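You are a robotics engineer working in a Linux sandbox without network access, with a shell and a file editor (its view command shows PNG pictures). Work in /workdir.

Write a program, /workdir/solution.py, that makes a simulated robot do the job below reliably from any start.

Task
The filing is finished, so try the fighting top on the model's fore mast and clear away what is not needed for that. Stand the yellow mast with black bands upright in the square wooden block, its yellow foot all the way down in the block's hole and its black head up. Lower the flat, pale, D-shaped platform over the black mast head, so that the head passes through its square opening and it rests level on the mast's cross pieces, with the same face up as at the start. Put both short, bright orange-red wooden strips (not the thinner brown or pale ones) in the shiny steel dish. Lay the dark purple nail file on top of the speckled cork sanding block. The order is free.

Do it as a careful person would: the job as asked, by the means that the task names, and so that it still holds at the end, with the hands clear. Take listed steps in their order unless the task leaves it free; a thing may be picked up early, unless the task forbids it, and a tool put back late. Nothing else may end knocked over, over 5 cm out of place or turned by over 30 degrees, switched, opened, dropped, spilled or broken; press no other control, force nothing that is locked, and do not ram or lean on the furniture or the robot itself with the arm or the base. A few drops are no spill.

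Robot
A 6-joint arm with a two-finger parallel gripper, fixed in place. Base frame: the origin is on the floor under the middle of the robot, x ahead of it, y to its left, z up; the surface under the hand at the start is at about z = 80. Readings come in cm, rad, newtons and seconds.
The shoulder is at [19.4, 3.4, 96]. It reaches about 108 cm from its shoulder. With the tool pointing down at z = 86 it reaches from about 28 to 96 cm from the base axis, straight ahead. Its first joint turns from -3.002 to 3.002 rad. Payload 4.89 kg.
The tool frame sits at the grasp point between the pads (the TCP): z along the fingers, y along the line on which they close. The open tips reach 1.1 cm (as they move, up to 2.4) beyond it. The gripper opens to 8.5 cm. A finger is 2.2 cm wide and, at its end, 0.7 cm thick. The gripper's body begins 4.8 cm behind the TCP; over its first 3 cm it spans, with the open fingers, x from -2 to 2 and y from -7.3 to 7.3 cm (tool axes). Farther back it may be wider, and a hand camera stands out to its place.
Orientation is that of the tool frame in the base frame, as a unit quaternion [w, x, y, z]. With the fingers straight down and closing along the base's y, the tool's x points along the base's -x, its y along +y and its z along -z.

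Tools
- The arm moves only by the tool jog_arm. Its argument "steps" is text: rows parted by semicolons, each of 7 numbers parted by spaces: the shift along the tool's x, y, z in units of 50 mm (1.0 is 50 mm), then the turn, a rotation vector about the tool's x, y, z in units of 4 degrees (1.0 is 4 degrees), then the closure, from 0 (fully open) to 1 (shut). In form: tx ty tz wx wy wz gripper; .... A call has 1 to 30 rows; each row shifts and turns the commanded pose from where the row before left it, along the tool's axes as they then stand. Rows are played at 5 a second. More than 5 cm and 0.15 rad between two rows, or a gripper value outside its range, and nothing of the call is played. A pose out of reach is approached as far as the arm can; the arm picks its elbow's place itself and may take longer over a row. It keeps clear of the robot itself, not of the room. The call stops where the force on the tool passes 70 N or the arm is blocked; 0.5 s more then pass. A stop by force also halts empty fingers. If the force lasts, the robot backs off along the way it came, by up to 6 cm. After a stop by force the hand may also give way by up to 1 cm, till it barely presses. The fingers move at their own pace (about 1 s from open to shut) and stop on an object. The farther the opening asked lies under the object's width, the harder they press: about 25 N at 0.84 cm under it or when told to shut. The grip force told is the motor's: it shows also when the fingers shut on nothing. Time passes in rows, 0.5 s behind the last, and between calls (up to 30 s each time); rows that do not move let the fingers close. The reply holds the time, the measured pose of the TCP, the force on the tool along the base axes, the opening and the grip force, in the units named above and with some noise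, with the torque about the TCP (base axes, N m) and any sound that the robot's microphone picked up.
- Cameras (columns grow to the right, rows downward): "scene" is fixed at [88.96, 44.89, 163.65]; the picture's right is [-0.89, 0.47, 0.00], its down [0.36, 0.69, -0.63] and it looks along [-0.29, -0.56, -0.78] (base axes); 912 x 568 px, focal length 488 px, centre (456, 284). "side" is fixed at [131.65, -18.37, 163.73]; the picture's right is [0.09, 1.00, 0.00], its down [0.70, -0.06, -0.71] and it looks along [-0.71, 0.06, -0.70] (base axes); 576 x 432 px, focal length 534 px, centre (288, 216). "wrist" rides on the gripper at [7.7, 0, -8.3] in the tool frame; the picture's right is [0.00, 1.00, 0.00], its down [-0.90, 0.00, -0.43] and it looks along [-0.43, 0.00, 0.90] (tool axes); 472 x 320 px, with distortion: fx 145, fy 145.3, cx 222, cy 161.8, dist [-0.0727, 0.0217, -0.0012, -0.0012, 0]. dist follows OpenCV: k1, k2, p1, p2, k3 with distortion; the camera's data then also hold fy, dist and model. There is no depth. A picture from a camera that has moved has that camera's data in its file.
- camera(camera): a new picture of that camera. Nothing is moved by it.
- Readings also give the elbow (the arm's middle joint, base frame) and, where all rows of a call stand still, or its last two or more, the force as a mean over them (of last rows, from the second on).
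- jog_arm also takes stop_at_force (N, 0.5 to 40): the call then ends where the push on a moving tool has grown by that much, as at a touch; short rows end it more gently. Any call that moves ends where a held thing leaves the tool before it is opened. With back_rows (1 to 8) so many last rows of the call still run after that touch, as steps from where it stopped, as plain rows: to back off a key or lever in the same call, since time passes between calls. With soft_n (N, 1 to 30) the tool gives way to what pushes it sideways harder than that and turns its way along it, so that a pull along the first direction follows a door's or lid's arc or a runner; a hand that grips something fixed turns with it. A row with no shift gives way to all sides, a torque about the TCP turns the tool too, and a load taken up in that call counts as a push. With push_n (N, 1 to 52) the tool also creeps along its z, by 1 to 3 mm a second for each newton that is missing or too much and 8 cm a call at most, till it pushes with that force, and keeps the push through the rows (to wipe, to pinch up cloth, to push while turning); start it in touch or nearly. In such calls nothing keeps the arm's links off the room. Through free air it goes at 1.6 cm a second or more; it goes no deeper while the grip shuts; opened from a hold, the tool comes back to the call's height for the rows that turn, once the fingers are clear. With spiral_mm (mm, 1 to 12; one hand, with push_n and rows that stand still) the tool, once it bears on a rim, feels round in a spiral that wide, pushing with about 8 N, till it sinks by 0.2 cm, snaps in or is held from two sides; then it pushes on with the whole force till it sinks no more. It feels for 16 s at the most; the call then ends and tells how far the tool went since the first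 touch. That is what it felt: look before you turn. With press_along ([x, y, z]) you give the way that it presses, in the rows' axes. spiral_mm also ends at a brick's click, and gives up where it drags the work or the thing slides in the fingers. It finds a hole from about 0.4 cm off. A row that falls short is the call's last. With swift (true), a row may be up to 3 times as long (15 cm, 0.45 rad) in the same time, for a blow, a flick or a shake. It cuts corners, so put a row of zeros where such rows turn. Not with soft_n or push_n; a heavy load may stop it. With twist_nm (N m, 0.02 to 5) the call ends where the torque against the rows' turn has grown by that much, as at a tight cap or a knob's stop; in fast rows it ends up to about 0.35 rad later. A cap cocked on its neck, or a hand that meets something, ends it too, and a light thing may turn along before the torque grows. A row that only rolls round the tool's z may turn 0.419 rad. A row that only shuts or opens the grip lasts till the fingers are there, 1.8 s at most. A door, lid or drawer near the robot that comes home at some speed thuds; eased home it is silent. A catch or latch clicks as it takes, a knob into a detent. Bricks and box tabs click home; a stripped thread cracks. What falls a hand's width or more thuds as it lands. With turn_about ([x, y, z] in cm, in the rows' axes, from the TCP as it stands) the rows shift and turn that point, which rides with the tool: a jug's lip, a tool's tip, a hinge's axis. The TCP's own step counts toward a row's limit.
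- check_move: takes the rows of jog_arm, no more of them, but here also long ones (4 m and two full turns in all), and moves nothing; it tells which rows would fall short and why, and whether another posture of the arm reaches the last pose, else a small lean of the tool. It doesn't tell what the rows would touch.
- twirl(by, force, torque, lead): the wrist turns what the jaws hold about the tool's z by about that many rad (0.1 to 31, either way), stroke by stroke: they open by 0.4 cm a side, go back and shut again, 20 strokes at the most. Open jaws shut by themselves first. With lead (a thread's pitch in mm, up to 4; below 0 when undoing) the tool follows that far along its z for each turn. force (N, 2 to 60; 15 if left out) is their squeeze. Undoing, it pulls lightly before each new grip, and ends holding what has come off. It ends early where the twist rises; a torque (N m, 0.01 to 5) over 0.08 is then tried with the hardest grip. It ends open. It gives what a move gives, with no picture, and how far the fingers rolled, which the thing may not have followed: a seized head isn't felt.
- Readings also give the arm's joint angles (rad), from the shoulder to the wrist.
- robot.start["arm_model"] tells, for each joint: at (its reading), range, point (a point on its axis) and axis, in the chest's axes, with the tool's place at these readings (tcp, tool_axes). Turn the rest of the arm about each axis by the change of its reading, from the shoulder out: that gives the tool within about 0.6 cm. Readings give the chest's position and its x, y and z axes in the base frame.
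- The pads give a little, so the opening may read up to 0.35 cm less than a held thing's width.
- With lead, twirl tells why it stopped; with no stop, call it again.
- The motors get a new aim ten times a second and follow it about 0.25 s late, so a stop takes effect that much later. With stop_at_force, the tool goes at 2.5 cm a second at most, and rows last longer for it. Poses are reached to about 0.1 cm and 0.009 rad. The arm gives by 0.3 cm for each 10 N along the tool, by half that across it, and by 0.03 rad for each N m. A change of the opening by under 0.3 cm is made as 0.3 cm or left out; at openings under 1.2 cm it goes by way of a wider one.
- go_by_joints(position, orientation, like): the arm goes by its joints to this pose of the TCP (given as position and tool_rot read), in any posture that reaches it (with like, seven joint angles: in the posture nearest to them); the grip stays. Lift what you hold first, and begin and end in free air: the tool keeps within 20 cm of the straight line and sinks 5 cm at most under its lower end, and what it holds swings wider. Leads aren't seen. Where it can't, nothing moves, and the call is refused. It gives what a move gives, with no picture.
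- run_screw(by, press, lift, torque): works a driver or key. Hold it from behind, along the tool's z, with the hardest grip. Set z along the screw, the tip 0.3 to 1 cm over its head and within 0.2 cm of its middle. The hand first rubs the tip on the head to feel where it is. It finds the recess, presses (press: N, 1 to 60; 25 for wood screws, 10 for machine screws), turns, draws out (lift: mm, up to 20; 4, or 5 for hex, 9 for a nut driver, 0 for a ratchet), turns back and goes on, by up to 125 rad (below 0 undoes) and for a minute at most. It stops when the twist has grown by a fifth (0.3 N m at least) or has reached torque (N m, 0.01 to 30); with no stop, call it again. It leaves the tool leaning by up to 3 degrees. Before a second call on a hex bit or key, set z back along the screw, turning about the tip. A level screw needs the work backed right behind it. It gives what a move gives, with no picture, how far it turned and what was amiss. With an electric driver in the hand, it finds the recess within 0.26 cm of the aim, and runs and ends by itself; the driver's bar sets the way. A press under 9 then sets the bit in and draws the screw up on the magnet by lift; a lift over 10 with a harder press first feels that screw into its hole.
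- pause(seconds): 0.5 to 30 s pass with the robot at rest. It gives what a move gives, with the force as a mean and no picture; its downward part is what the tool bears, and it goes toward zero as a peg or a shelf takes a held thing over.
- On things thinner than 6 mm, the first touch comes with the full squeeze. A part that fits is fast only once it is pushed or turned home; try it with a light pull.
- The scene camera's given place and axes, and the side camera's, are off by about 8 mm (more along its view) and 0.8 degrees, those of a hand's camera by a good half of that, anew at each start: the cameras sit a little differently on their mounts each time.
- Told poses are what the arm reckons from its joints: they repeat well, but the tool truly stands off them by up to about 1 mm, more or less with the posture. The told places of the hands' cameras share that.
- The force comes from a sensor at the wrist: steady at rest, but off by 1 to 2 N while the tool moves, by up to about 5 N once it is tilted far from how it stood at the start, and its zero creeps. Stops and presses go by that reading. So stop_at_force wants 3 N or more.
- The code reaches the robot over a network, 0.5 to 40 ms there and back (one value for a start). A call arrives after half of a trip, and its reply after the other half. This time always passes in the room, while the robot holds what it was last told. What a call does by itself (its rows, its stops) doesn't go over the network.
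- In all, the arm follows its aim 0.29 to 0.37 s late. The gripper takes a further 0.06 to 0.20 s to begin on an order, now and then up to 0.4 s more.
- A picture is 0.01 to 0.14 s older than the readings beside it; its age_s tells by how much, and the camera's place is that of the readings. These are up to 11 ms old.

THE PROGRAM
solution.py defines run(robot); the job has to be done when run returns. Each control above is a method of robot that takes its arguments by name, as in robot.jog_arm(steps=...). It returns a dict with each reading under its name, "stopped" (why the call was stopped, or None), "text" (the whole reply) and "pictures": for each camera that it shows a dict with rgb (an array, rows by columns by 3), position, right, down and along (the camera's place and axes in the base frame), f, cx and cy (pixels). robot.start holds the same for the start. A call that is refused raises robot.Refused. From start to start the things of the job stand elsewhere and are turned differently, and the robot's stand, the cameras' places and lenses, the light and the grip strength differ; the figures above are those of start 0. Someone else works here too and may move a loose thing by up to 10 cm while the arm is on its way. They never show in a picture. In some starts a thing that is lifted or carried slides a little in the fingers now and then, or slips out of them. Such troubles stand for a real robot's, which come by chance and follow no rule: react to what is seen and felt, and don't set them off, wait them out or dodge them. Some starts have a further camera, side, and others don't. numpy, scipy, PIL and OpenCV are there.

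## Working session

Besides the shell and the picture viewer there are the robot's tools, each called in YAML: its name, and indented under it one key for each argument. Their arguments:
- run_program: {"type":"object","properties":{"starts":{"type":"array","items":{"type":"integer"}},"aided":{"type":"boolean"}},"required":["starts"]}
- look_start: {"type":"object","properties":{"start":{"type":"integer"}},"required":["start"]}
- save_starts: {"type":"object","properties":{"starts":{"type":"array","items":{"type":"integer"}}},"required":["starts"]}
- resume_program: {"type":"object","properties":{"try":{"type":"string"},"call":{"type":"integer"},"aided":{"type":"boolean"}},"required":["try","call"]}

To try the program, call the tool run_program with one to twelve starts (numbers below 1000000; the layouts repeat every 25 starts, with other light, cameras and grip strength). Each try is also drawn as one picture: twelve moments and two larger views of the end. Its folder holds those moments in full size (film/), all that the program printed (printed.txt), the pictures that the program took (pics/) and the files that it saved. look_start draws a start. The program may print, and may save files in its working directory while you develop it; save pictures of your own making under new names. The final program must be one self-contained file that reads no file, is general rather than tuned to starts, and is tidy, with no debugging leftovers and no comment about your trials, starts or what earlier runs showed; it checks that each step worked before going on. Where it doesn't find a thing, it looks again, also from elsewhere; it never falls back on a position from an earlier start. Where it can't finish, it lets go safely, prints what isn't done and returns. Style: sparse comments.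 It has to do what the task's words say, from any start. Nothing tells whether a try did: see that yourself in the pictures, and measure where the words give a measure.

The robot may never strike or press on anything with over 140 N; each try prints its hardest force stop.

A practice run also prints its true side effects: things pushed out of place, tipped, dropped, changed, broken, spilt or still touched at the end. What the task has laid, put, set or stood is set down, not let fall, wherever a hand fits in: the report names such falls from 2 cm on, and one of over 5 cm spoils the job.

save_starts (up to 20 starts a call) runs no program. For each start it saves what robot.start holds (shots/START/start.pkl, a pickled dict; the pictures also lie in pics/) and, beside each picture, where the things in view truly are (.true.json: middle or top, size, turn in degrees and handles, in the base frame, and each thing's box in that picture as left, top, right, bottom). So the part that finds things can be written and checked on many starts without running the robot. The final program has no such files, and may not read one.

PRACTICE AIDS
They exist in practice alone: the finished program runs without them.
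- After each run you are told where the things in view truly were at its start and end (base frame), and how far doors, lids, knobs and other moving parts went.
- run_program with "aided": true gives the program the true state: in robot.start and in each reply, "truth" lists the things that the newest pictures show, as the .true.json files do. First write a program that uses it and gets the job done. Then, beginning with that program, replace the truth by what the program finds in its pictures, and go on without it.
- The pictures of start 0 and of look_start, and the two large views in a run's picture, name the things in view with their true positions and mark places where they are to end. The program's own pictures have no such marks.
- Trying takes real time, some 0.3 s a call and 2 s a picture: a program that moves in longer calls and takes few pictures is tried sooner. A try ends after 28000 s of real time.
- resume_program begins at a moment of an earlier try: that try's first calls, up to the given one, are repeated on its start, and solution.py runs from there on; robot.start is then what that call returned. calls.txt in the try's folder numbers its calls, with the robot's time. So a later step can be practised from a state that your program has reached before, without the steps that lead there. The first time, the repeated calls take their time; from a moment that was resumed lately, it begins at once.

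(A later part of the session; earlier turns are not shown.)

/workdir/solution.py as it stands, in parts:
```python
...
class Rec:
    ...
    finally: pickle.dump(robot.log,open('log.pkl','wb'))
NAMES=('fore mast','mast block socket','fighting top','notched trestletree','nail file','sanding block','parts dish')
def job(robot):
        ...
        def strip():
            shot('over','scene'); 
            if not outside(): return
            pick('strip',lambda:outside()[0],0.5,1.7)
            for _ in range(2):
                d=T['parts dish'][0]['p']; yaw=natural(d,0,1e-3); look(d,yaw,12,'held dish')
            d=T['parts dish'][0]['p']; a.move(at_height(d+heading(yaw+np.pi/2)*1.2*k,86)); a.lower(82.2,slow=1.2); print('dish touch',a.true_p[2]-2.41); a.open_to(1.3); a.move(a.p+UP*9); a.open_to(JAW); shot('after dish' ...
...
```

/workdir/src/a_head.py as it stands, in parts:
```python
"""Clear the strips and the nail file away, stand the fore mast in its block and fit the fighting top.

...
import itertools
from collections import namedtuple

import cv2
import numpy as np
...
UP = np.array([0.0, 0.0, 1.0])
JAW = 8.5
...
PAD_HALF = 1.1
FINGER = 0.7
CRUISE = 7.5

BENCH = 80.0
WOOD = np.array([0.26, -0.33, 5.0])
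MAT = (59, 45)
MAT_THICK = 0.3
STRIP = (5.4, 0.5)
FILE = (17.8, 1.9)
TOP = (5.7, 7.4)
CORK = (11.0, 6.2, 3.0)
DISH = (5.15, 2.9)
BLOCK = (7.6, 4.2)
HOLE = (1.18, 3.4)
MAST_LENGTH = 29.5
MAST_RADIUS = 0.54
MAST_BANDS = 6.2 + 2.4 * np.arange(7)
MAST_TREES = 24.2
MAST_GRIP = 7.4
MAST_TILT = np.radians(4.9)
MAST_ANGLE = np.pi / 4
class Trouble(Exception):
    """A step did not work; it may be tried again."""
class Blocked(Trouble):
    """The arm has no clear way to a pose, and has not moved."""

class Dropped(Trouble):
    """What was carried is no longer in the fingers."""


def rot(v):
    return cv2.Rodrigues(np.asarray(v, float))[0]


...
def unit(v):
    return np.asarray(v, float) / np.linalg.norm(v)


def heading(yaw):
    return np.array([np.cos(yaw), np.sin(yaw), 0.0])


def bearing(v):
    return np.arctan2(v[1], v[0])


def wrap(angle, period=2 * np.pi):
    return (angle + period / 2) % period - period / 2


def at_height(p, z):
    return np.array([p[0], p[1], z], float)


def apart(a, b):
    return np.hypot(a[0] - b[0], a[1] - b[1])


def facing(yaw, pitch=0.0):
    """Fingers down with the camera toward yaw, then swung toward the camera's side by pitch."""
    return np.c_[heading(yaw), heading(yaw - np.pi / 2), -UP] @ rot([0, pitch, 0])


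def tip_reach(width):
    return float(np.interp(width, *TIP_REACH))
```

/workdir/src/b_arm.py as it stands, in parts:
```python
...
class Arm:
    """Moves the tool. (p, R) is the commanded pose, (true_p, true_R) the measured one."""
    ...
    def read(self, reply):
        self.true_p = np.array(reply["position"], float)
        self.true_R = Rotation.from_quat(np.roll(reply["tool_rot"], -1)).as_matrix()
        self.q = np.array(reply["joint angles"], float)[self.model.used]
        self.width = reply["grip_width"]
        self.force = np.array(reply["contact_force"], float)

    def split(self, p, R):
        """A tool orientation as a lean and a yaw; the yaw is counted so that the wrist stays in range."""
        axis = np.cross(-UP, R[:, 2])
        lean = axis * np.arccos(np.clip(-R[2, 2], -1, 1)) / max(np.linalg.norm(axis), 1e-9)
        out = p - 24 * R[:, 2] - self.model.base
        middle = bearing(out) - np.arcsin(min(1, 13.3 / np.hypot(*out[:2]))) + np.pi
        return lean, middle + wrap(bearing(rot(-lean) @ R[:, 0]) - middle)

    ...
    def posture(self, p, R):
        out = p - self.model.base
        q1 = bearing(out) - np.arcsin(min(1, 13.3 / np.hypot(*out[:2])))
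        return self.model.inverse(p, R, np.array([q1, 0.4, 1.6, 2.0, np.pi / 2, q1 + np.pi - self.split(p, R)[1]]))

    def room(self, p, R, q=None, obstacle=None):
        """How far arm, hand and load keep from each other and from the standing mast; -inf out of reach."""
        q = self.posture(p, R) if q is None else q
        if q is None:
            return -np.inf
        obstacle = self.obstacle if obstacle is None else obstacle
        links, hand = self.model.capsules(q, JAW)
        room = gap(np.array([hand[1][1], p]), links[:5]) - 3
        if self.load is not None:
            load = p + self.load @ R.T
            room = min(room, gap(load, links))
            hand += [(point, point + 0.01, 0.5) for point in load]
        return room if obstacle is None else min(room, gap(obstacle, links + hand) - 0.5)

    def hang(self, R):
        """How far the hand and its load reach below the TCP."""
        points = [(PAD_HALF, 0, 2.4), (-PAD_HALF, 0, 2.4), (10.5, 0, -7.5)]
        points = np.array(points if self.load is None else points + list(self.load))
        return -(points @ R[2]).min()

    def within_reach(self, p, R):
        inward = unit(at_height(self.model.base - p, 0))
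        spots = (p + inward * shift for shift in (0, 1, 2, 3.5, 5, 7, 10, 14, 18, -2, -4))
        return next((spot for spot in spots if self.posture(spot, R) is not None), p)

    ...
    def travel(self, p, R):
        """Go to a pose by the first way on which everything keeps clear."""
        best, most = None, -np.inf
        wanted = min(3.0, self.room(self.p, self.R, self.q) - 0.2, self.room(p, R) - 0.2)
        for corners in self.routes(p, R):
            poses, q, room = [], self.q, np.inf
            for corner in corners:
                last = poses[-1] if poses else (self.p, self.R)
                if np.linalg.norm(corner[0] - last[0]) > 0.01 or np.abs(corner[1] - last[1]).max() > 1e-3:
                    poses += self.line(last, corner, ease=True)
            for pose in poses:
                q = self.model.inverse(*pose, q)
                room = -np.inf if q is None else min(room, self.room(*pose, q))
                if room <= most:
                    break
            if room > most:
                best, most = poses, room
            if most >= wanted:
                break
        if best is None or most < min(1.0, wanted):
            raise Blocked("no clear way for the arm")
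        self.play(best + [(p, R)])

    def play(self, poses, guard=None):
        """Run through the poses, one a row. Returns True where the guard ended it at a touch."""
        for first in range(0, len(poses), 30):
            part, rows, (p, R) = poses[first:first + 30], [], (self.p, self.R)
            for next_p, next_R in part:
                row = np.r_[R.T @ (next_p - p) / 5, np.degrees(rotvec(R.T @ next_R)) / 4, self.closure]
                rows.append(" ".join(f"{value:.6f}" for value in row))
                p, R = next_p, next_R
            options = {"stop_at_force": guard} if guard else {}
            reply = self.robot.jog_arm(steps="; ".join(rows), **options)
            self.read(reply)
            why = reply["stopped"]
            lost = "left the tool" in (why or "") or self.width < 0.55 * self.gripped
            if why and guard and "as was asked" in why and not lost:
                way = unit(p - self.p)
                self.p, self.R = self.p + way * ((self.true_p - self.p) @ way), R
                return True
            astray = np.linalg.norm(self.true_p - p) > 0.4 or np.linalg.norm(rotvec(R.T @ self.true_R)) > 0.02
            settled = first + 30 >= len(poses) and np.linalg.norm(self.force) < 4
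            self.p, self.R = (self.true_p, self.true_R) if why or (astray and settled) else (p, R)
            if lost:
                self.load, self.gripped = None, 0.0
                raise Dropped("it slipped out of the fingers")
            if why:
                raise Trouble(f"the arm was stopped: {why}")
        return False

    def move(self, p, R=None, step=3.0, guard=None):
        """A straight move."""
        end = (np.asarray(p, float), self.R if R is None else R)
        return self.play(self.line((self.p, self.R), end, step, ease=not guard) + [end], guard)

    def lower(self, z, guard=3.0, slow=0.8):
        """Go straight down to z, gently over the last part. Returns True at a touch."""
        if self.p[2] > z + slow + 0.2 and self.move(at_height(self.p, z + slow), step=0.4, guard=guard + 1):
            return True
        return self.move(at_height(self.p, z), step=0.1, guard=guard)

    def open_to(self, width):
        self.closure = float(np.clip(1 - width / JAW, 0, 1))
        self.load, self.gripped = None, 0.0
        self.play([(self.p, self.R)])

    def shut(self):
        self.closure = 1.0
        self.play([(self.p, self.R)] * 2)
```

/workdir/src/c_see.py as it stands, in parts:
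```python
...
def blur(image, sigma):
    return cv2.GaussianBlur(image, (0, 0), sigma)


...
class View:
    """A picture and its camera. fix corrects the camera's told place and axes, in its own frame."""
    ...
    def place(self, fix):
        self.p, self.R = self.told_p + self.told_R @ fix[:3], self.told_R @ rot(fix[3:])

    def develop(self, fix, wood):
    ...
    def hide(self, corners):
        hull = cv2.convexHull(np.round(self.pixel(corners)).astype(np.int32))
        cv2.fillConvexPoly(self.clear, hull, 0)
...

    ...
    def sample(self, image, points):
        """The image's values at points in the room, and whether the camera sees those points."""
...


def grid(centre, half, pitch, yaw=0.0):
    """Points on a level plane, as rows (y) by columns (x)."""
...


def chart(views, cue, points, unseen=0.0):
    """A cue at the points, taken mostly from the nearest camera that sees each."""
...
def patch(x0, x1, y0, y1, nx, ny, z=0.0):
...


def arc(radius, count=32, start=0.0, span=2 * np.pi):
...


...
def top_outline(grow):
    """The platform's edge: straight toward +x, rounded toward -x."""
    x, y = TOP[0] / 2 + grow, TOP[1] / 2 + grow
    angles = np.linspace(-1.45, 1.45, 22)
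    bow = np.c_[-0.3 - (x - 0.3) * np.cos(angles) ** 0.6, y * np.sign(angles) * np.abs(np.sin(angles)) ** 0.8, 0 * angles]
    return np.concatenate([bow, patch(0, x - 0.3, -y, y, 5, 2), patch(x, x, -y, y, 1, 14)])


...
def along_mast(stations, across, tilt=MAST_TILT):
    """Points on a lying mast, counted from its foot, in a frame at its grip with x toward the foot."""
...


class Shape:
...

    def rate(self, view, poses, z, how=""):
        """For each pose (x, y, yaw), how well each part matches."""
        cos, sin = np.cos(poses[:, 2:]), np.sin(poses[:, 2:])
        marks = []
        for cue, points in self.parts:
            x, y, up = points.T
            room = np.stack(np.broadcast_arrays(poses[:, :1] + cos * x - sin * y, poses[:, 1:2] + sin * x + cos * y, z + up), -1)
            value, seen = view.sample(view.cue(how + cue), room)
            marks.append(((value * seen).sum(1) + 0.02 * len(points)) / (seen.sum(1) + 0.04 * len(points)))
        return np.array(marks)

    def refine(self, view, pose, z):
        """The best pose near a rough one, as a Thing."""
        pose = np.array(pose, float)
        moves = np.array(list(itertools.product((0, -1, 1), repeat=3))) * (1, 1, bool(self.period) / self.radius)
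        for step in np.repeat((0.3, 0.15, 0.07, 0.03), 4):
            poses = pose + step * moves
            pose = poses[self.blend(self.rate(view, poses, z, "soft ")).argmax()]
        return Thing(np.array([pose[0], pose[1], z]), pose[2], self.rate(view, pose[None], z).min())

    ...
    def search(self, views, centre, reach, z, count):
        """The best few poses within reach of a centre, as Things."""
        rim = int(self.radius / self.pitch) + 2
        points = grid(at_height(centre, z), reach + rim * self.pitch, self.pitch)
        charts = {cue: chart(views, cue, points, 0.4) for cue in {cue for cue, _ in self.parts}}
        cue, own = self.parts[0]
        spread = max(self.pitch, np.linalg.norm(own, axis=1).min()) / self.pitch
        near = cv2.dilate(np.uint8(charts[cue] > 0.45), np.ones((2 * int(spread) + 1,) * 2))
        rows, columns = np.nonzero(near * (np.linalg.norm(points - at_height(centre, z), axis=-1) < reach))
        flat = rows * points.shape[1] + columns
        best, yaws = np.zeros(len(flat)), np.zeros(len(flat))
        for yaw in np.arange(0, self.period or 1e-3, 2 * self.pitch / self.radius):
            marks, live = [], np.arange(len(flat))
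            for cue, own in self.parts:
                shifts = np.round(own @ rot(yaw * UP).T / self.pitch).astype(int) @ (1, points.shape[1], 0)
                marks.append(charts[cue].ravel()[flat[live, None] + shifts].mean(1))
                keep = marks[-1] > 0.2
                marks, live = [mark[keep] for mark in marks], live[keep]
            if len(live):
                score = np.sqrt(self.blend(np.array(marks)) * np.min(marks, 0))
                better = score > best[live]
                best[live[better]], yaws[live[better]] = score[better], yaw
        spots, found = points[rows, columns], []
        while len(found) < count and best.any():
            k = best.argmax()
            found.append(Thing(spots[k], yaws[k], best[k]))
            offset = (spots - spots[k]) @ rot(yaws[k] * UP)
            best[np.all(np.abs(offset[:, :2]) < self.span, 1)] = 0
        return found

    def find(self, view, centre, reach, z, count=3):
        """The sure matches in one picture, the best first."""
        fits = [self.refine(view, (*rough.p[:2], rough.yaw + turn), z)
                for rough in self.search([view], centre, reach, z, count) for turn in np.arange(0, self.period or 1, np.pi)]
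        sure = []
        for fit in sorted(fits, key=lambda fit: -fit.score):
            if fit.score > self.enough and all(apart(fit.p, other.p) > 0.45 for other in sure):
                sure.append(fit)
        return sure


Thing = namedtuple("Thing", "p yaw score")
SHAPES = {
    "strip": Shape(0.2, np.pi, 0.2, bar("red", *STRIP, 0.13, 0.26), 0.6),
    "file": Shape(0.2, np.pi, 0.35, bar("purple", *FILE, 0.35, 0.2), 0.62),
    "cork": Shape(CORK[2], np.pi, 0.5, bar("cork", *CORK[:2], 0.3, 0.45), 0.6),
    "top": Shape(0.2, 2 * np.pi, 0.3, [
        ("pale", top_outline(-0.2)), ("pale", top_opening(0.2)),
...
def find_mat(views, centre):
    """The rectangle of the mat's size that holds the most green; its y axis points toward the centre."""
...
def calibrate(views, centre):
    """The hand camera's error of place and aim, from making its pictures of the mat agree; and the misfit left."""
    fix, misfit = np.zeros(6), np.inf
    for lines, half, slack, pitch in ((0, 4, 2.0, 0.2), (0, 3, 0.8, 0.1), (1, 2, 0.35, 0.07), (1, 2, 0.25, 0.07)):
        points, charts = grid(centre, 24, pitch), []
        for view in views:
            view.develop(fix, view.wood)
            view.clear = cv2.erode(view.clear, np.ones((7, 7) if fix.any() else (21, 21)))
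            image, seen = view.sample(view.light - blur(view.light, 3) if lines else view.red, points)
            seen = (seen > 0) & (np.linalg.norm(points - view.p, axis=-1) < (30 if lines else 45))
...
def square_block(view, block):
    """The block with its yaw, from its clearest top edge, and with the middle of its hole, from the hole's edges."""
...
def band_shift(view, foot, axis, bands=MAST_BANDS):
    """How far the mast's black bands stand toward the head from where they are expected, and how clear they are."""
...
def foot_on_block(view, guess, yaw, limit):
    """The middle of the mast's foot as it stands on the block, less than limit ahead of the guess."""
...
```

```bash
cd /workdir && python3 - <<'EOF'
s=open('src/a_head.py').read()
s=s.replace('CRUISE = 7.5\n','CRUISE = 7.5\nHOVER = 2.5\nROOM = 3.0\n')
s=s.replace('DISH = (5.15, 2.9)\n','DISH = (5.15, 2.9)\nDISH_FLOOR = 1.0\n')
s=s.replace('''class Dropped(Trouble):''','''class Missing(Trouble):
    """A thing was not found anywhere."""


class Dropped(Trouble):''')
open('src/a_head.py','w').write(s)

s=open('src/b_arm.py').read()
s=s.replace('load = p + self.load @ R.T','load = p + self.load.points @ R.T')
s=s.replace('points + list(self.load))','points + list(self.load.points))')
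s=s.replace('wanted = min(3.0,','wanted = min(ROOM,')
s=s.replace('''    def play(self, poses''','''    def reach(self, poses):
        """Go to the first of the poses that has room and a clear way; returns its number."""
        for number, (p, R) in enumerate(poses):
            if self.room(p, R) >= ROOM:
                with suppress(Blocked):
                    self.travel(p, R)
                    return number
        raise Blocked("no room for the arm")

    def play(self, poses''')
open('src/b_arm.py','w').write(s)
s=open('src/a_head.py').read()
s=s.replace('from collections import namedtuple\n','from collections import namedtuple\nfrom contextlib import suppress\n')
open('src/a_head.py','w').write(s)

s=open('src/c_see.py').read()
s=s.replace('''    def rate(self, view, poses, z, how=""):''','''    def rate(self, view, poses, z, how="", unseen=0.5):''')
s=s.replace('''+ 0.02 * len(points)) / (seen''','''+ unseen * 0.04 * len(points)) / (seen''')
s=s.replace('''    def refine(self, view, pose, z):
        """The best pose near a rough one, as a Thing."""
        pose = np.array(pose, float)
''','''    def refine(self, view, rough, unseen=0.5):
        """The best fit near a rough one; parts out of sight score as unseen."""
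        pose, z = np.array([*rough.p[:2], rough.yaw]), rough.p[2]
''')
s=s.replace('self.rate(view, pose[None], z).min())','self.rate(view, pose[None], z, "", unseen).min())')
s=s.replace('''            offset = (spots - spots[k]) @ rot(yaws[k] * UP)
            best[np.all(np.abs(offset[:, :2]) < self.span, 1)] = 0
        return found
''','''            best[self.covers(found[-1], spots)] = 0
        return found

    def covers(self, thing, points):
        return np.all(np.abs((points - thing.p) @ rot(thing.yaw * UP))[..., :2] < self.span, -1)

    def settle(self, view, rough):
        """The best fit near a rough one, or near its half turn."""
        turned = [rough._replace(yaw=rough.yaw + turn) for turn in np.arange(0, self.period or 1, np.pi)]
        return max((self.refine(view, thing) for thing in turned), key=lambda thing: thing.score)
''')
s=s.replace('''        fits = [self.refine(view, (*rough.p[:2], rough.yaw + turn), z)
                for rough in self.search([view], centre, reach, z, count) for turn in np.arange(0, self.period or 1, np.pi)]
''','''        fits = [self.settle(view, rough) for rough in self.search([view], centre, reach, z, count)]
''')
s=s.replace('all(apart(fit.p, other.p) > 0.45 for other in sure)','not any(self.covers(other, fit.p) for other in sure)')
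open('src/c_see.py','w').write(s)
EOF
cat > src/d_scout.py <<'EOF'


NAMES = {"strip": "orange strip", "file": "nail file", "top": "platform", "cork": "sanding block",
         "dish": "dish", "block": "wooden block", "mast": "mast"}

# Looks over the bench: along the mat, toward the robot, height, turn and pitch of the hand.
BENCH_LOOKS = ((36, 28, 22, 0, 0.25), (0, 26, 22, 0, 0.25), (-36, 26, 22, 0, 0.25), (-18, 2, 18, 0, 0), (8, -2, 18, 0, 0))
MAT_LOOKS = ((0, 8, 13, -np.pi / 2, 0), (0, 8, 13, np.pi / 2, 0), (0, 8, 16, 0, 0.35))


def outline(length, width):
    return patch(-length / 2, length / 2, -width / 2, width / 2, 2 + int(length / 4), 2)


OUTLINES = {
    "strip": outline(*STRIP),
    "file": outline(*FILE),
    "top": outline(*TOP),
    "mast": along_mast(np.linspace(0, MAST_LENGTH, 12), [0]),
    "upright": np.outer(np.linspace(0, MAST_LENGTH, 12), UP),
}


class Load:
    """A held thing, with its origin and axes in the tool frame."""

    def __init__(self, name, origin, axes):
        self.name, self.origin, self.axes = name, origin, axes
        self.points = origin + OUTLINES[name] @ axes.T

    def pose(self, p, yaw):
        """The tool's pose that holds the thing level at p."""
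        R = rot(yaw * UP) @ self.axes.T
        return p - R @ self.origin, R


class Scout:
    """Finds things with the hand camera."""

    def __init__(self, arm):
        self.arm = arm
        self.fix, self.wood = np.zeros(6), WOOD
        self.mat = None
        self.views, self.known = [], {}

    def shoot(self):
        arm = self.arm
        picture = arm.robot.camera(camera="wrist")["pictures"]["wrist"]
        view = View(picture, self.fix, self.wood, (arm.true_p, arm.true_R, arm.width))
        if arm.load and arm.load.name in ("strip", "file", "top"):
            self.follow_load(view)
            load = arm.load
            view.hide(arm.true_p + (load.points + 0.06 * (load.points - load.origin)) @ arm.true_R.T)
        return view

    def follow_load(self, view):
        """See whether a flat thing has shifted in the fingers."""
        arm, load = self.arm, self.arm.load
        axes = arm.true_R @ load.axes
        if axes[2, 2] > 0.998:
            shape = SHAPES[load.name]
            fit = shape.refine(view, Thing(arm.true_p + arm.true_R @ load.origin, bearing(axes[:, 0]), 0), 0.9)
            if fit.score > shape.enough:
                origin = arm.true_R.T @ (fit.p - arm.true_p)
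                arm.load = Load(load.name, origin * (1, 0, 1), load.axes)

    def from_mat(self, p):
        return ((p - self.mat.p) @ rot(self.mat.yaw * UP))[..., :2]

    def on_mat(self, p, margin=0.0):
        return np.all(np.abs(self.from_mat(p)) < np.divide(MAT, 2) + margin, -1)

    def in_work_area(self, p):
        """On or near the mat, or on the bench before it, where no machines stand."""
        along, toward = self.from_mat(p)
        return self.on_mat(p, 10) or (abs(along) < 72 and 14 < toward < 58)

    def surface(self, name, p):
        """The height of what a thing would lie on at p."""
        if name in ("strip", "file", "top"):
            for under, radius, height in (("dish", 3.5, DISH_FLOOR), ("block", 3.8, BLOCK[1]), ("cork", 4.0, CORK[2])):
                if under in self.known and apart(p, self.known[under].p) < radius:
                    return BENCH + height
        return BENCH + MAT_THICK * self.on_mat(p)

    def rest(self, name, thing):
        return thing._replace(p=at_height(thing.p, self.surface(name, thing.p) + SHAPES[name].rise))

    def sweep(self, looks):
        views = []
        for along, toward, height, turn, pitch in looks:
            spot = self.mat.p + rot(self.mat.yaw * UP) @ (along, toward, height)
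            R = facing(self.mat.yaw + np.pi / 2 + turn, pitch)
            with suppress(Blocked):
                self.arm.reach((self.arm.within_reach(spot + rise * UP, R), R) for rise in (0, 8, 16))
                views.append(self.shoot())
        return views

    def get_bearings(self):
        """Find the mat, look over the bench and calibrate the hand camera's place and colours."""
        arm, base = self.arm, self.arm.model.base
        views = [View(picture) for name, picture in arm.robot.start["pictures"].items() if name != "wrist"]
        self.mat = find_mat(views, base)
        for swing in (-0.3, 0.3, -0.9, 0.9):
            if self.mat.score < 0.5:
                arm.travel(at_height(base + 55 * heading(swing), BENCH + 30), facing(swing + np.pi, 0.4))
                views.append(self.shoot())
                self.mat = find_mat(views, base)
        if self.mat.score < 0.4:
            raise Missing("the cutting mat was not found")
        self.views = self.sweep(BENCH_LOOKS)
        for shift in (0, -10, 10):
            self.views += self.sweep([(along + shift, *rest) for along, *rest in MAT_LOOKS])
            close = [view for view in self.views if self.on_mat(view.p)]
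            self.fix, misfit = calibrate(close, self.mat.p + 4 * heading(self.mat.yaw + np.pi / 2))
            if misfit < 0.025:
                break
        border = grid(at_height(self.mat.p, BENCH) + 33 * heading(self.mat.yaw + np.pi / 2), (35, 6), 0.5, self.mat.yaw)
        samples = []
        for view in self.views:
            view.develop(self.fix, np.zeros(3))
            (red, seen), (blue, _), (light, _) = (view.sample(image, border) for image in (view.red, view.blue, view.light))
            samples.append(np.stack([red, blue, light], -1)[seen > 0])
        self.wood = np.median(np.concatenate(samples), 0)
        for view in self.views:
            view.develop(self.fix, self.wood)

    def leads(self, name):
        """Where the pictures of the whole bench suggest a thing, the likeliest first."""
        shape, fits = SHAPES[name], []
        middle = self.mat.p + 15 * heading(self.mat.yaw + np.pi / 2)
        for rough in shape.search(self.views, middle, 75, BENCH + shape.rise, 12):
            if self.in_work_area(rough.p):
                nearest = sorted(self.views, key=lambda view: apart(view.p, rough.p))[:3]
                fits.append(max((shape.settle(view, self.rest(name, rough)) for view in nearest), key=lambda fit: fit.score))
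        return sorted((fit for fit in fits if fit.score > 0.3), key=lambda fit: -fit.score)

    def look_at(self, p, yaw=None):
        """A picture from a hand's length over p, with the camera toward yaw or its opposite if given."""
        inward = bearing(self.arm.model.base - p)
        yaw = inward if yaw is None else inward + wrap(yaw - inward, np.pi)
        aside = 7.0 if self.arm.load else 0.0
        options = itertools.product((0, 0.35, -0.3, 0.7), (11, 18), (0, 0.8, -0.8, 1.6, -1.6))
        turns = ((facing(yaw + turn, pitch), distance) for pitch, distance, turn in options)
        self.arm.reach((p + R @ (0, aside, -distance), R) for R, distance in turns)
        return self.shoot()

    def inspect(self, name, lead, wanted):
        """Look closely near a lead. Returns the thing and its picture, or None."""
        shape = SHAPES[name]
        for _ in range(3):
            lead = self.rest(name, lead)
            view = self.look_at(lead.p, lead.yaw + np.pi / 2 if name in ("mast", "file") else None)
            found = [shape.refine(view, self.rest(name, fit)) for fit in shape.find(view, lead.p, 14, lead.p[2], 4)]
            found = [fit for fit in found if fit.score > shape.enough and wanted(fit) and self.in_work_area(fit.p)]
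            if not found:
                return None
            lead, last = max(found, key=lambda fit: fit.score - 0.01 * apart(fit.p, lead.p)), lead
            if apart(lead.p, last.p) < 4:
                self.known[name] = lead
                return lead, view
        return None

    def locate(self, name, wanted=lambda thing: True):
        """A thing and a close picture of it: from where it was last, else from where it seems to be."""
        for source in ("memory", "survey", "new survey"):
            if source == "new survey":
                self.views = self.sweep(BENCH_LOOKS) or self.views
            leads = self.leads(name) if source != "memory" else [self.known[name]] if name in self.known else []
            tried = []
            for lead in filter(wanted, leads):
                if len(tried) < (2 if source == "survey" else 4) and all(apart(lead.p, p) > 8 for p in tried):
                    tried.append(lead.p)
                    with suppress(Blocked):
                        if found := self.inspect(name, lead, wanted):
                            return found
        raise Missing(f"the {NAMES[name]} was not found")

    def confirm(self, name, thing):
        """The thing as seen from here, provided that it is still in its place."""
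        fit = SHAPES[name].refine(self.shoot(), thing, 0.9)
        if fit.score < SHAPES[name].enough - 0.05 or apart(fit.p, thing.p) > 1.2:
            raise Trouble(f"the {NAMES[name]} is not where it was")
        return fit

    def free_spots(self, size, yaw):
        """Places where a rectangle lies wholly on bare mat or bench, the nearest to the hand first."""
        points = grid(self.mat.p, 55, 0.5, yaw)
        bare = np.uint8(blur(chart(self.views, "bare", points), 1.0) > 0.7)
        along, toward = np.moveaxis(self.from_mat(points), -1, 0)
        bare[(np.abs(along) > MAT[0] / 2 + 5) | (toward > MAT[1] / 2 + 20) | (toward < -MAT[1] / 2)] = 0
        free = cv2.erode(bare, np.ones((int(2 * size[1]), int(2 * size[0]))))
        return sorted(points[::3, ::3][free[::3, ::3] > 0], key=lambda p: apart(p, self.arm.p))
EOF
cat > src/e_job.py <<'EOF'


Grasp = namedtuple("Grasp", "along turn pitch width opening cost")


def grasps(*kinds):
    """Grasps across a lying thing, from either side and at several pitches, for kinds (along, turn, width, opening, cost)."""
    return [Grasp(along, turn + flip, pitch, width, opening, cost + 2 * abs(pitch))
            for along, turn, width, opening, cost in kinds for flip in (0, np.pi) for pitch in (0, -0.3, 0.35, 0.7)]


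GRASPS = {
    "strip": grasps(*[(x, 0, STRIP[1], 1.7, 0.15 * abs(x)) for x in (0, 0.8, -0.8, 1.6, -1.6)], (0, np.pi / 2, STRIP[0], 6.4, 1.0)),
    "file": grasps(*[(x, 0, FILE[1], 2.9, 0.06 * abs(x)) for x in np.arange(-6, 6.5, 1)]),
    "top": grasps((0, np.pi / 2, TOP[0], 6.8, 0), (1.0, 0, TOP[1], 8.3, 0.3)),
    "mast": grasps(*[(x, 0, 2 * MAST_RADIUS, 3.0, 0.06 * abs(x + 8)) for x in (-10, -8, -6, -4)]),
}
STANDING_GRASP = Grasp(0, 0, MAST_ANGLE - MAST_TILT, 2 * MAST_RADIUS, 3.4, 0)


def grasp_pose(name, thing, grasp):
    """The pose at which the open finger tips touch what the thing lies on."""
    R = facing(thing.yaw + grasp.turn, grasp.pitch)
    spot = thing.p + grasp.along * heading(thing.yaw) - SHAPES[name].rise * UP
    return spot - R @ (-PAD_HALF * np.sign(grasp.pitch), 0, tip_reach(grasp.opening)), R


def footprint(grasp):
    """Where the fingers come down and close, with a margin, in the thing's frame."""
    inner, outer = grasp.width / 2 + 0.3, grasp.opening / 2 + FINGER + 0.25
    pads = np.concatenate([patch(-PAD_HALF - 0.3, PAD_HALF + 0.3, s * inner, s * outer, 15, 7) for s in (1, -1)])
    return (pads + (PAD_HALF * np.sign(grasp.pitch), 0, 0)) @ rot(grasp.turn * UP).T + (grasp.along, 0, 0)


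def mast_in(block):
    """Points on the mast as it will stand in the block."""
    foot = block.p - HOLE[1] * UP
    return foot + np.concatenate([OUTLINES["upright"][1:], arc(3.8, 8) + MAST_TREES * UP])


class Job:
    def __init__(self, robot):
        self.arm = Arm(robot)
        self.scout = Scout(self.arm)
        self.failed = []
        self.source = None
        self.standing = None
        self.seated = None

    def choose_grasp(self, name, thing, view, options):
        """The grasp whose fingers come down most freely, and for which the arm has room."""
        costs = []
        for grasp in options:
            p, R = grasp_pose(name, thing, grasp)
            pads = thing.p + footprint(grasp) @ rot(thing.yaw * UP).T
            clutter = 1 - chart([view] + self.scout.views, "bare", at_height(0 * p, p[2] - 2.2 - thing.p[2]) + pads, 0.9).mean()
            failures = sum(used == grasp and apart(spot, thing.p) < 3 for used, spot in self.failed)
            awkward = abs(wrap(thing.yaw + grasp.turn - bearing(self.arm.model.base - p)))
            costs.append(grasp.cost + 10 * clutter + failures + 0.05 * awkward)
        for k in np.argsort(costs):
            p, R = grasp_pose(name, thing, options[k])
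            if min(self.arm.room(p, R), self.arm.room(p + 6 * UP, R)) >= ROOM:
                return options[k]
        raise Blocked(f"the {NAMES[name]} is out of reach")

    def pick(self, name, thing, view, options=None):
        arm = self.arm
        grasp = self.choose_grasp(name, thing, view, options or GRASPS[name])
        p, R = grasp_pose(name, thing, grasp)
        self.failed.append((grasp, thing.p))
        arm.open_to(grasp.opening)
        arm.travel(p + HOVER * UP, R)
        thing = self.scout.confirm(name, thing)
        p, R = grasp_pose(name, thing, grasp)
        arm.move(p + 1.5 * UP, R)
        if not arm.lower(p[2] - 1.0, slow=1.6):
            raise Trouble(f"the {NAMES[name]} lies lower than it seemed")
        middle = thing.p + (arm.true_p[2] - p[2]) * UP
        arm.move(arm.p + (tip_reach(grasp.width) - tip_reach(arm.width) + 0.06) * UP)
        arm.shut()
        if not -0.35 < arm.width - grasp.width < 0.25:
            arm.open_to(grasp.opening)
            raise Trouble(f"the fingers missed the {NAMES[name]}")
        self.failed.pop()
        self.source = (name, arm.p, arm.R)
        arm.load = Load(name, R.T @ (middle - arm.true_p) * (1, 0, 1), R.T @ rot(thing.yaw * UP))
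        arm.gripped = arm.width
        arm.move(arm.p + 3 * UP)

    def hover(self, places, height=HOVER):
        """Carry the load over the first of the places (p, yaw) that the arm can serve, and return that."""
        load = self.arm.load
        places = [place for place in places if self.arm.posture(*load.pose(*place)) is not None]
        return places[self.arm.reach(load.pose(p + height * UP, yaw) for p, yaw in places)]

    def set_down(self, p, yaw, slack=1.2):
        """Lower the load until it rests at p, and let go."""
        arm = self.arm
        goal, R = arm.load.pose(p, yaw)
        arm.move(at_height(goal, arm.p[2]), R)
        start = arm.p
        if not arm.lower(goal[2] - slack, slow=slack + 0.6) or arm.true_p[2] > goal[2] + slack:
            arm.move(start)
            raise Trouble(f"the {NAMES[arm.load.name]} did not come to rest where it should")
        arm.open_to(arm.width + 0.9)
        arm.move(at_height(arm.p, max(start[2], arm.p[2] + 3)))

    def park(self, size, yaws, handy):
        """Lay the load on a free spot where handy(thing) holds."""
        name = self.arm.load.name
        for yaw in yaws:
            for spot in self.scout.free_spots(size, yaw):
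                middle = OUTLINES[name].mean(0) * (1, 1, 0)
                thing = self.scout.rest(name, Thing(spot - rot(yaw * UP) @ middle, yaw, 1))
                if handy(thing) and self.arm.room(*self.arm.load.pose(thing.p, yaw)) >= ROOM:
                    self.set_down(*self.hover([(thing.p, yaw)]))
                    self.scout.known[name] = thing
                    return
        self.put_back()
        raise Blocked(f"no free place for the {NAMES[name]}")

    def put_back(self):
        """Lay the load down where it came from."""
        if self.arm.load:
            _, p, R = self.source
            self.arm.travel(p + 4 * UP, R)
            self.arm.lower(p[2] - 1.0, slow=1.6)
            self.arm.open_to(self.arm.width + 0.9)
            self.arm.move(self.arm.p + 4 * UP)

    def inward(self, p, yaws):
        """The load's yaws, those first that turn the camera toward the robot."""
        toward = bearing(self.arm.model.base - p)
        return sorted(yaws, key=lambda yaw: abs(wrap(bearing(self.arm.load.pose(p, yaw)[1][:, 0]) - toward)))

    def strips_cleared(self):
        dish, view = self.scout.locate("dish")
        floor = at_height(dish.p, BENCH + DISH_FLOOR + 0.3)
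        points = grid(floor, DISH[0], 0.1)
        red = chart([view], "red", points)[np.linalg.norm(points - floor, axis=-1) < DISH[0] - 0.7]
        return red.sum() * 0.1 ** 2 > 1.5 * STRIP[0] * STRIP[1]

    def clear_strip(self):
        scout = self.scout
        if not self.arm.load:
            self.pick("strip", *scout.locate("strip", lambda strip: apart(strip.p, scout.known["dish"].p) > DISH[0] - 0.7))
        dish, view = scout.locate("dish")
        floor = at_height(dish.p, BENCH + DISH_FLOOR + SHAPES["strip"].rise)
        sides = (1.2, -1.2) if self.arm.width < 2 else (0,)
        places = [(floor + side * heading(yaw + np.pi / 2), yaw)
                  for yaw in self.inward(floor, np.radians(np.arange(0, 360, 10))) for side in sides]
        needed = patch(-STRIP[0] / 2, STRIP[0] / 2, -1.6, 1.6, 20, 17)
        places.sort(key=lambda place: int(chart([view], "red", place[0] + needed @ rot(place[1] * UP).T).sum() / 4))
        p, yaw = self.hover(places, DISH[1] - DISH_FLOOR + HOVER)
        self.set_down(p + scout.confirm("dish", dish).p - dish.p, yaw)
        scout.known.pop("strip")

    def file_laid(self):
        cork, view = self.scout.locate("cork")
        found = SHAPES["file"].find(view, cork.p, 4, cork.p[2] + SHAPES["file"].rise)
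        return any(np.all(np.abs((fit.p - cork.p) @ rot(cork.yaw * UP))[:2] < (2.5, 1.6)) for fit in found)

    def lay_file(self):
        if not self.arm.load:
            self.pick("file", *self.scout.locate("file"))
        cork, _ = self.scout.locate("cork")
        rise = SHAPES["file"].rise * UP
        _, yaw = self.hover([(cork.p + rise, yaw) for yaw in self.inward(cork.p, (cork.yaw, cork.yaw + np.pi))])
        self.set_down((cork.p + self.scout.confirm("cork", cork).p) / 2 + rise, yaw)
        self.scout.known["file"] = cork

    def clear_way_for_top(self, block):
        """Move the platform first if the standing mast would bar the arm from it."""
        def handy(top, room=ROOM + 2):
            poses = [grasp_pose("top", top, grasp) for grasp in GRASPS["top"] if grasp.cost == 0]
            return any(self.arm.room(*pose, obstacle=mast_in(block)) > room for pose in poses)

        with suppress(Missing, Blocked):
            top, view = self.scout.locate("top")
            if not handy(top, ROOM + 1):
                self.pick("top", top, view)
                self.park((10.5, 10.5), self.inward(top.p, self.scout.mat.yaw + np.pi / 2 * np.arange(4)), handy)

    def take_mast(self):
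        """Grip the mast near its foot, slantwise, so that a turn of the hand stands it up."""
        arm, scout = self.arm, self.scout

        def handy(mast):
            p, R = grasp_pose("mast", mast, STANDING_GRASP)
            return min(arm.room(p, R), arm.room(p + 6 * UP, R)) >= ROOM

        mast, view = scout.locate("mast")
        if not handy(mast):
            scout.views = scout.sweep(BENCH_LOOKS) or scout.views
            self.pick("mast", mast, view)
            self.park((MAST_LENGTH + 3, 9), scout.mat.yaw + np.pi / 2 * np.array([0, 2, 1, 3]), handy)
            mast, view = scout.locate("mast")
        self.pick("mast", mast, view, [STANDING_GRASP])
        arm.load = Load("upright", arm.load.points[0], facing(0, -MAST_ANGLE).T)

    def come_to_block(self):
        """Hold the mast upright over the block. Returns the block, turned to the side that the camera is on."""
        arm, scout = self.arm, self.scout
        block = scout.known["block"]
        for _ in range(4):
            yaws = block.yaw + np.pi / 2 * np.arange(4)
            yaws = sorted(yaws, key=lambda yaw: -min(arm.room(*arm.load.pose(block.p + shift, yaw))
                                                     for shift in (4 * UP, -HOLE[1] * UP, 7 * heading(yaw))))
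            _, yaw = self.hover([(block.p - 2.2 * heading(yaw), yaw) for yaw in yaws], 4)
            view = scout.shoot()
            found = SHAPES["block"].find(view, block.p, 12, block.p[2])
            seen = square_block(view, found[0]) if found else square_block(*scout.locate("block")[::-1])
            block, last = seen._replace(yaw=yaw + wrap(seen.yaw - yaw, np.pi / 2)), block
            scout.known["block"] = block
            if found and apart(block.p, last.p) < 1.0 and abs(block.yaw - yaw) < 0.1:
                return block
        raise Trouble("the wooden block can't be made out")

    def sight_foot(self, block):
        """Touch the mast down behind the hole and see how its foot lies to the hole. Returns the block."""
        arm = self.arm
        for _ in range(4):
            p, R = arm.load.pose(block.p - 2.2 * heading(block.yaw), block.yaw)
            arm.move(p + 1.5 * UP, R)
            if not arm.lower(p[2] - 1.5, slow=3.0):
                raise Trouble("the mast's foot did not meet the block")
            view = self.scout.shoot()
            fit = SHAPES["block"].refine(view, block)
            if fit.score < 0.5 or apart(fit.p, block.p) > 0.8:
                raise Trouble("the wooden block is not where it was")
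            block = block._replace(p=square_block(view, fit).p)
            foot = foot_on_block(view, at_height(arm.true_p + arm.true_R @ arm.load.origin, block.p[2]), block.yaw, 0.6)
            origin = arm.true_R.T @ (foot - arm.true_p)
            lean = (origin - arm.load.origin) @ arm.load.axes[:, 0] / MAST_GRIP
            leans = abs(lean) > 0.025
            arm.load = Load("upright", origin, arm.load.axes @ rot([0, -lean * leans, 0]))
            if not leans:
                return block
            arm.move(arm.p + 1.5 * UP)
        raise Trouble("the mast does not stay straight in the fingers")

    def feel_for_hole(self, block, probes=10):
        """Dab the foot where the hole most likely is, learning from each miss. True once it goes in."""
        arm = self.arm
        axes = rot(block.yaw * UP)
        offsets = grid(np.zeros(3), 0.4, 0.01)
        belief = np.exp(-0.5 * ((offsets / (0.08, 0.06, 1)) ** 2).sum(-1))
        slack = HOLE[0] / 2 - MAST_RADIUS
        lag = at_height(arm.p + arm.R @ arm.load.origin - arm.true_p - arm.true_R @ arm.load.origin, 0)
        for _ in range(probes):
            arm.move(arm.p + 0.3 * UP)
            aim = offsets.reshape(-1, 3)[gaussian_filter(belief, 3.5).argmax()]
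            p, R = arm.load.pose(block.p + axes @ aim + lag, block.yaw)
            arm.move(at_height(p, arm.p[2]), R)
            if not arm.lower(p[2] - 0.45):
                return True
            foot = arm.true_p + arm.true_R @ arm.load.origin
            lag = (lag + at_height(arm.p + arm.R @ arm.load.origin - foot, 0)) / 2
            tried = np.all(np.abs(offsets - (foot - block.p) @ axes)[..., :2] < 0.9 * slack, -1)
            belief *= 1 - 0.92 * gaussian_filter(tried.astype(float), 1)
        arm.move(arm.p + 1.5 * UP)
        return False

    def seat_mast(self, block):
        """Push the mast down, let go and see by its bands that it is home."""
        arm = self.arm
        bottom = block.p - HOLE[1] * UP
        goal = arm.load.pose(bottom, block.yaw)[0]
        arm.lower(goal[2] - 0.4, guard=6)
        if arm.true_p[2] > goal[2] + HOLE[1] - 1.0:
            raise Trouble("the mast sticks in the mouth of the hole")
        for _ in range(3):
            gripping = arm.p
            arm.open_to(STANDING_GRASP.opening)
            arm.obstacle = mast_in(block)
            arm.move(gripping + 7 * heading(block.yaw) + 2 * UP)
            view = self.scout.shoot()
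            shift, _ = band_shift(view, bottom, UP, MAST_BANDS[:4])
            if abs(shift) < 0.35 and band_shift(view, bottom, UP, MAST_BANDS[:1])[1] > 0.1:
                self.standing = block
                return
            arm.move(gripping)
            arm.shut()
            arm.lower(arm.p[2] - 2.0, guard=12)
        arm.open_to(STANDING_GRASP.opening)
        arm.move(arm.p + 7 * heading(block.yaw) + 2 * UP)
        raise Trouble("the mast is not all the way down")

    def stand_mast(self):
        arm, scout = self.arm, self.scout
        if not arm.load:
            if arm.obstacle is not None:
                scout.locate("mast")
                arm.obstacle = self.standing = self.seated = None
            block = scout.known["block"] = square_block(*scout.locate("block")[::-1])
            self.clear_way_for_top(block)
            self.take_mast()
        block = self.sight_foot(self.come_to_block())
        if not self.feel_for_hole(block):
            raise Trouble("the mast's foot did not find the hole")
        self.seat_mast(block)

    def find_head(self, poses):
        """The standing mast's head, from the first of the poses that shows it."""
        above = at_height(self.standing.p, BENCH + SHAPES["head"].rise)
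        for pose in poses:
            with suppress(Blocked):
                self.arm.travel(*pose)
                if found := SHAPES["head"].find(self.scout.shoot(), above, 3, above[2]):
                    return found[0]
        return None

    def over_mast(self, height, back):
        inward = bearing(self.arm.model.base - self.standing.p)
        return at_height(self.standing.p - back * heading(inward), BENCH + SHAPES["head"].rise + height), facing(inward)

    def mast_stands(self):
        if not self.standing:
            return False
        return self.top_fitted() or bool(self.find_head(self.over_mast(7, back) for back in (6.5, 8.0, 5.0)))

    def top_fitted(self):
        if not self.seated:
            return False
        self.arm.open_to(JAW)
        for back in (4, 0):
            self.arm.travel(*self.over_mast(7, back))
            fit = SHAPES["top"].refine(self.scout.shoot(), self.seated)
            if fit.score > 0.5 and apart(fit.p, self.seated.p) < 1.0:
                return True
        return False

    def fit_top(self):
        arm = self.arm
        if not self.standing:
            raise Missing("the mast does not stand")
        if not arm.load:
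            self.pick("top", *self.scout.locate("top"))
        trees = self.standing.p + (MAST_TREES - HOLE[1] + SHAPES["top"].rise) * UP
        over = trees + (MAST_LENGTH - MAST_TREES + 4) * UP
        square = self.inward(trees, self.standing.yaw + np.pi * np.arange(2))
        yaw = next(yaw for yaw in square + [yaw + np.pi / 2 for yaw in square]
                   if all(arm.posture(*arm.load.pose(p, yaw)) is not None for p in (trees, over)))
        ahead = unit(at_height(arm.load.pose(over, yaw)[1][:, 0], 0))
        head = self.find_head(arm.load.pose(over - back * ahead, yaw) for back in (6.0, 8.0, 4.5))
        if not head:
            raise Trouble("the mast's head can't be made out")
        self.seated = Thing(at_height(head.p, trees[2]), yaw, 1)
        arm.move(*arm.load.pose(at_height(head.p, over[2] - 2), yaw))
        self.set_down(self.seated.p, yaw, 0.8)
        arm.move(arm.p + 3 * UP)

    def recover(self, trouble):
        """Rise clear; after a slip, note where to look first."""
        arm = self.arm
        if isinstance(trouble, Dropped):
            self.scout.known[self.source[0]] = Thing(arm.p, 0.0, 0)
        if not isinstance(trouble, (Blocked, Missing)):
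            with suppress(Trouble):
                arm.move(arm.within_reach(arm.p + 4 * UP, arm.R))

    def attempt(self, done, act):
        """Work at a step until it is seen to be done. Returns whether work was needed, and the trouble if it failed."""
        patience, worked, last = 12, False, None
        while patience > 0:
            try:
                if not self.arm.load:
                    self.arm.open_to(JAW)
                    if done():
                        return worked, None
                worked, patience = True, patience - 1
                act()
            except Trouble as trouble:
                patience -= 5 if isinstance(trouble, Missing) else 0.5
                last = trouble
                self.recover(trouble)
        with suppress(Trouble):
            self.put_back()
        return worked, last or Trouble("it did not stay so")

    def run(self):
        """Do the steps, then go over them again until none needs work. Returns what is left undone."""
        steps = {"put both strips in the dish": (self.strips_cleared, self.clear_strip),
                 "lay the nail file on the sanding block": (self.file_laid, self.lay_file),
                 "stand the mast in its block": (self.mast_stands, self.stand_mast),
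                 "fit the platform on the mast": (self.top_fitted, self.fit_top)}
        self.scout.get_bearings()
        for _ in range(3):
            results = {name: self.attempt(*step) for name, step in steps.items()}
            if not any(worked for worked, _ in results.values()):
                break
        return [f"{name} ({trouble})" for name, (_, trouble) in results.items() if trouble]


def run(robot):
    job = Job(robot)
    try:
        undone = job.run()
    except (Trouble, robot.Refused) as trouble:
        undone = [f"the rest of the job ({trouble})"]
        with suppress(Trouble, robot.Refused):
            job.put_back()
    for step in undone:
        print("Not done:", step)
    if not undone:
        print("Done.")
EOF
cat > dev.py <<'EOF'


import pickle, time, functools, traceback
_LOG=open('dbg.txt','w'); _depth=[0]
def _say(*a): print(' '*_depth[0]+' '.join(str(x) for x in a),file=_LOG,flush=True)
np.set_printoptions(precision=2,suppress=True,linewidth=200)
_TN={'fore mast':'mast','mast block socket':'block','fighting top':'top','notched trestletree':'strip','nail file':'file','sanding block':'cork','parts dish':'dish','mast crosstrees':'head'}
class Rec:
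    def __init__(s,robot):
        s.r=robot; s.start=robot.start; s.log=[]; s.last=robot.start; s.stack=[]; s.Refused=robot.Refused; s.T={}; s.n=0; s.job=None; s.note(robot.start.get('truth',[]))
    def note(s,tr):
        new={}
        for t in tr:
            if t['name'] in _TN: new.setdefault(_TN[t['name']],[]).append((np.array(t.get('centre',t.get('top')),float),t['yaw'],t.get('tilt')))
        for n,ts in new.items():
            for t in ts:
                if n!='head' and n in s.T and min(np.linalg.norm(t[0]-o[0]) for o in s.T[n])>0.35:
                    a=s.job.arm; held=a.load and a.load.name.replace('upright','mast')==n and np.linalg.norm(t[0]-a.true_p)<14
                    if held:
                        c=a.load.points.mean(0); _say('~held',n,'err',a.true_R.T@(t[0]-a.true_p)-c,'tilt',t[2],'yaw',t[1])
                    else: _say('~MOVED',n,t[0],t[1],t[2])
            if len(ts)>=len(s.T.get(n,[])): s.T[n]=ts
            else: k=np.argmin([np.linalg.norm(ts[0][0]-q[0]) for q in s.T[n]]); s.T[n][k]=ts[0]
    def jog_arm(s,**k):
        o=s.r.jog_arm(**k); s.last=o; s.n+=1
        _say('.jog',s.n,k['steps'].count(';')+1,k.get('stop_at_force',''),'t',o['time_s'],o['position'],'F',o['contact_force'],'w',o['grip_width'],(o['stopped'] or '')[:70])
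        snd=[l for l in o['text'].split('\n') if 'sound' in l or 'thud' in l or 'hear' in l]
        if snd: _say('~SOUND',snd)
        return o
    def camera(s,**k):
        o=s.r.camera(**k); s.n+=1; s.log.append(('/'.join(s.stack),k['camera'],o,{a:b for a,b in s.last.items() if a not in('pictures','truth')})); _say('.pic',len(s.log)-1); s.note(o.get('truth',[])); return o
def _show(r,name,rec):
    if isinstance(r,Thing):
        s=f'{r.p} {np.degrees(r.yaw):.1f} s{r.score:.2f}'
        if name in rec.T:
            t=min(rec.T[name],key=lambda t:apart(t[0],r.p)); p=t[0]+(heading(np.radians(t[1]))*7.32 if name=='mast' else 0)
            s+=f' ERR {((r.p-p)@rot(r.yaw*UP))[:2]} {np.degrees(wrap(r.yaw-np.radians(t[1]),np.pi/2)):.1f}'
        return s
    if isinstance(r,Grasp): return 'Grasp'+str(np.array(r))
    if isinstance(r,list) and r and isinstance(r[0],Thing): return ' | '.join(f'{t.p[:2].round(0)} {t.score:.2f}' for t in r[:5])
    if isinstance(r,(tuple,list)): return '('+', '.join(_show(x,name,rec) for x in r[:4])+')'
    if isinstance(r,View): return ''
    if isinstance(r,(float,np.floating)): return f'{r:.3f}'
    return str(r)
def _wrap(owner,fn,rec,kind=None,quiet=False):
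    f=owner[fn] if isinstance(owner,dict) else getattr(owner,fn)
    @functools.wraps(f)
    def g(*a,**k):
        name=kind or next((x for x in a if isinstance(x,str)),'')
        if not quiet: _say('>',fn,name if not kind else '',f'#{rec.n} t{rec.last["time_s"]:.0f}')
        rec.stack.append(fn+(' '+name if name and not kind else '')); _depth[0]+=1
        try: r=f(*a,**k)
        except Exception as e:
            _depth[0]-=1; rec.stack.pop()
            if not getattr(e,'told',0): e.told=1; _say('!!',fn,type(e).__name__,e)
            raise
        _depth[0]-=1; rec.stack.pop()
        if r is not None or quiet: _say('=',fn,name if not kind else '',_show(r,name,rec))
        return r
    if isinstance(owner,dict): owner[fn]=g
    else: setattr(owner,fn,g)
_run=run
def run(robot):
    rec=Rec(robot); G=globals()
    for fn in 'pick set_down park put_back clear_strip lay_file stand_mast fit_top take_mast seat_mast feel_for_hole'.split(): _wrap(Job,fn,rec)
    for fn in 'strips_cleared file_laid mast_stands top_fitted choose_grasp'.split(): _wrap(Job,fn,rec,quiet=True)
    for fn,k in (('come_to_block','block'),('sight_foot','block'),('find_head','head')): _wrap(Job,fn,rec,k,True)
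    for fn in 'leads inspect confirm'.split(): _wrap(Scout,fn,rec,quiet=True)
    for fn in 'sweep'.split(): _wrap(Scout,fn,rec)
    for fn in 'calibrate find_mat foot_on_block band_shift'.split(): _wrap(G,fn,rec,quiet=True)
    init=Job.__init__
    def init2(s,r): init(s,r); rec.job=s
    Job.__init__=init2
    try: _run(rec)
    except Exception: _say(traceback.format_exc()); raise
    finally:
        _say('END t',rec.last['time_s'],'calls',rec.n,'cpu',round(time.process_time()))
        pickle.dump(rec.log,open('log.pkl','wb')); pickle.dump((rec.job.scout.fix,rec.job.scout.wood,tuple(rec.job.scout.mat)),open('cal.pkl','wb'))
EOF
cat > build.sh <<'EOF'
#!/bin/sh
cd /workdir
if [ "$1" = final ]; then cat src/[a-z]_*.py > solution.py; else cat src/[a-z]_*.py dev.py > solution.py; fi
python3 -m py_compile solution.py && wc -l solution.py
EOF
chmod +x build.sh; tail -c 50 src/c_see.py | od -c | tail -3; echo >> src/c_see.py; python3 --version
```

```text
0000040   t       +       f   r   o   n   t       *       a   h   e   a
0000060   d  \n
0000062
Python 3.13.15
```

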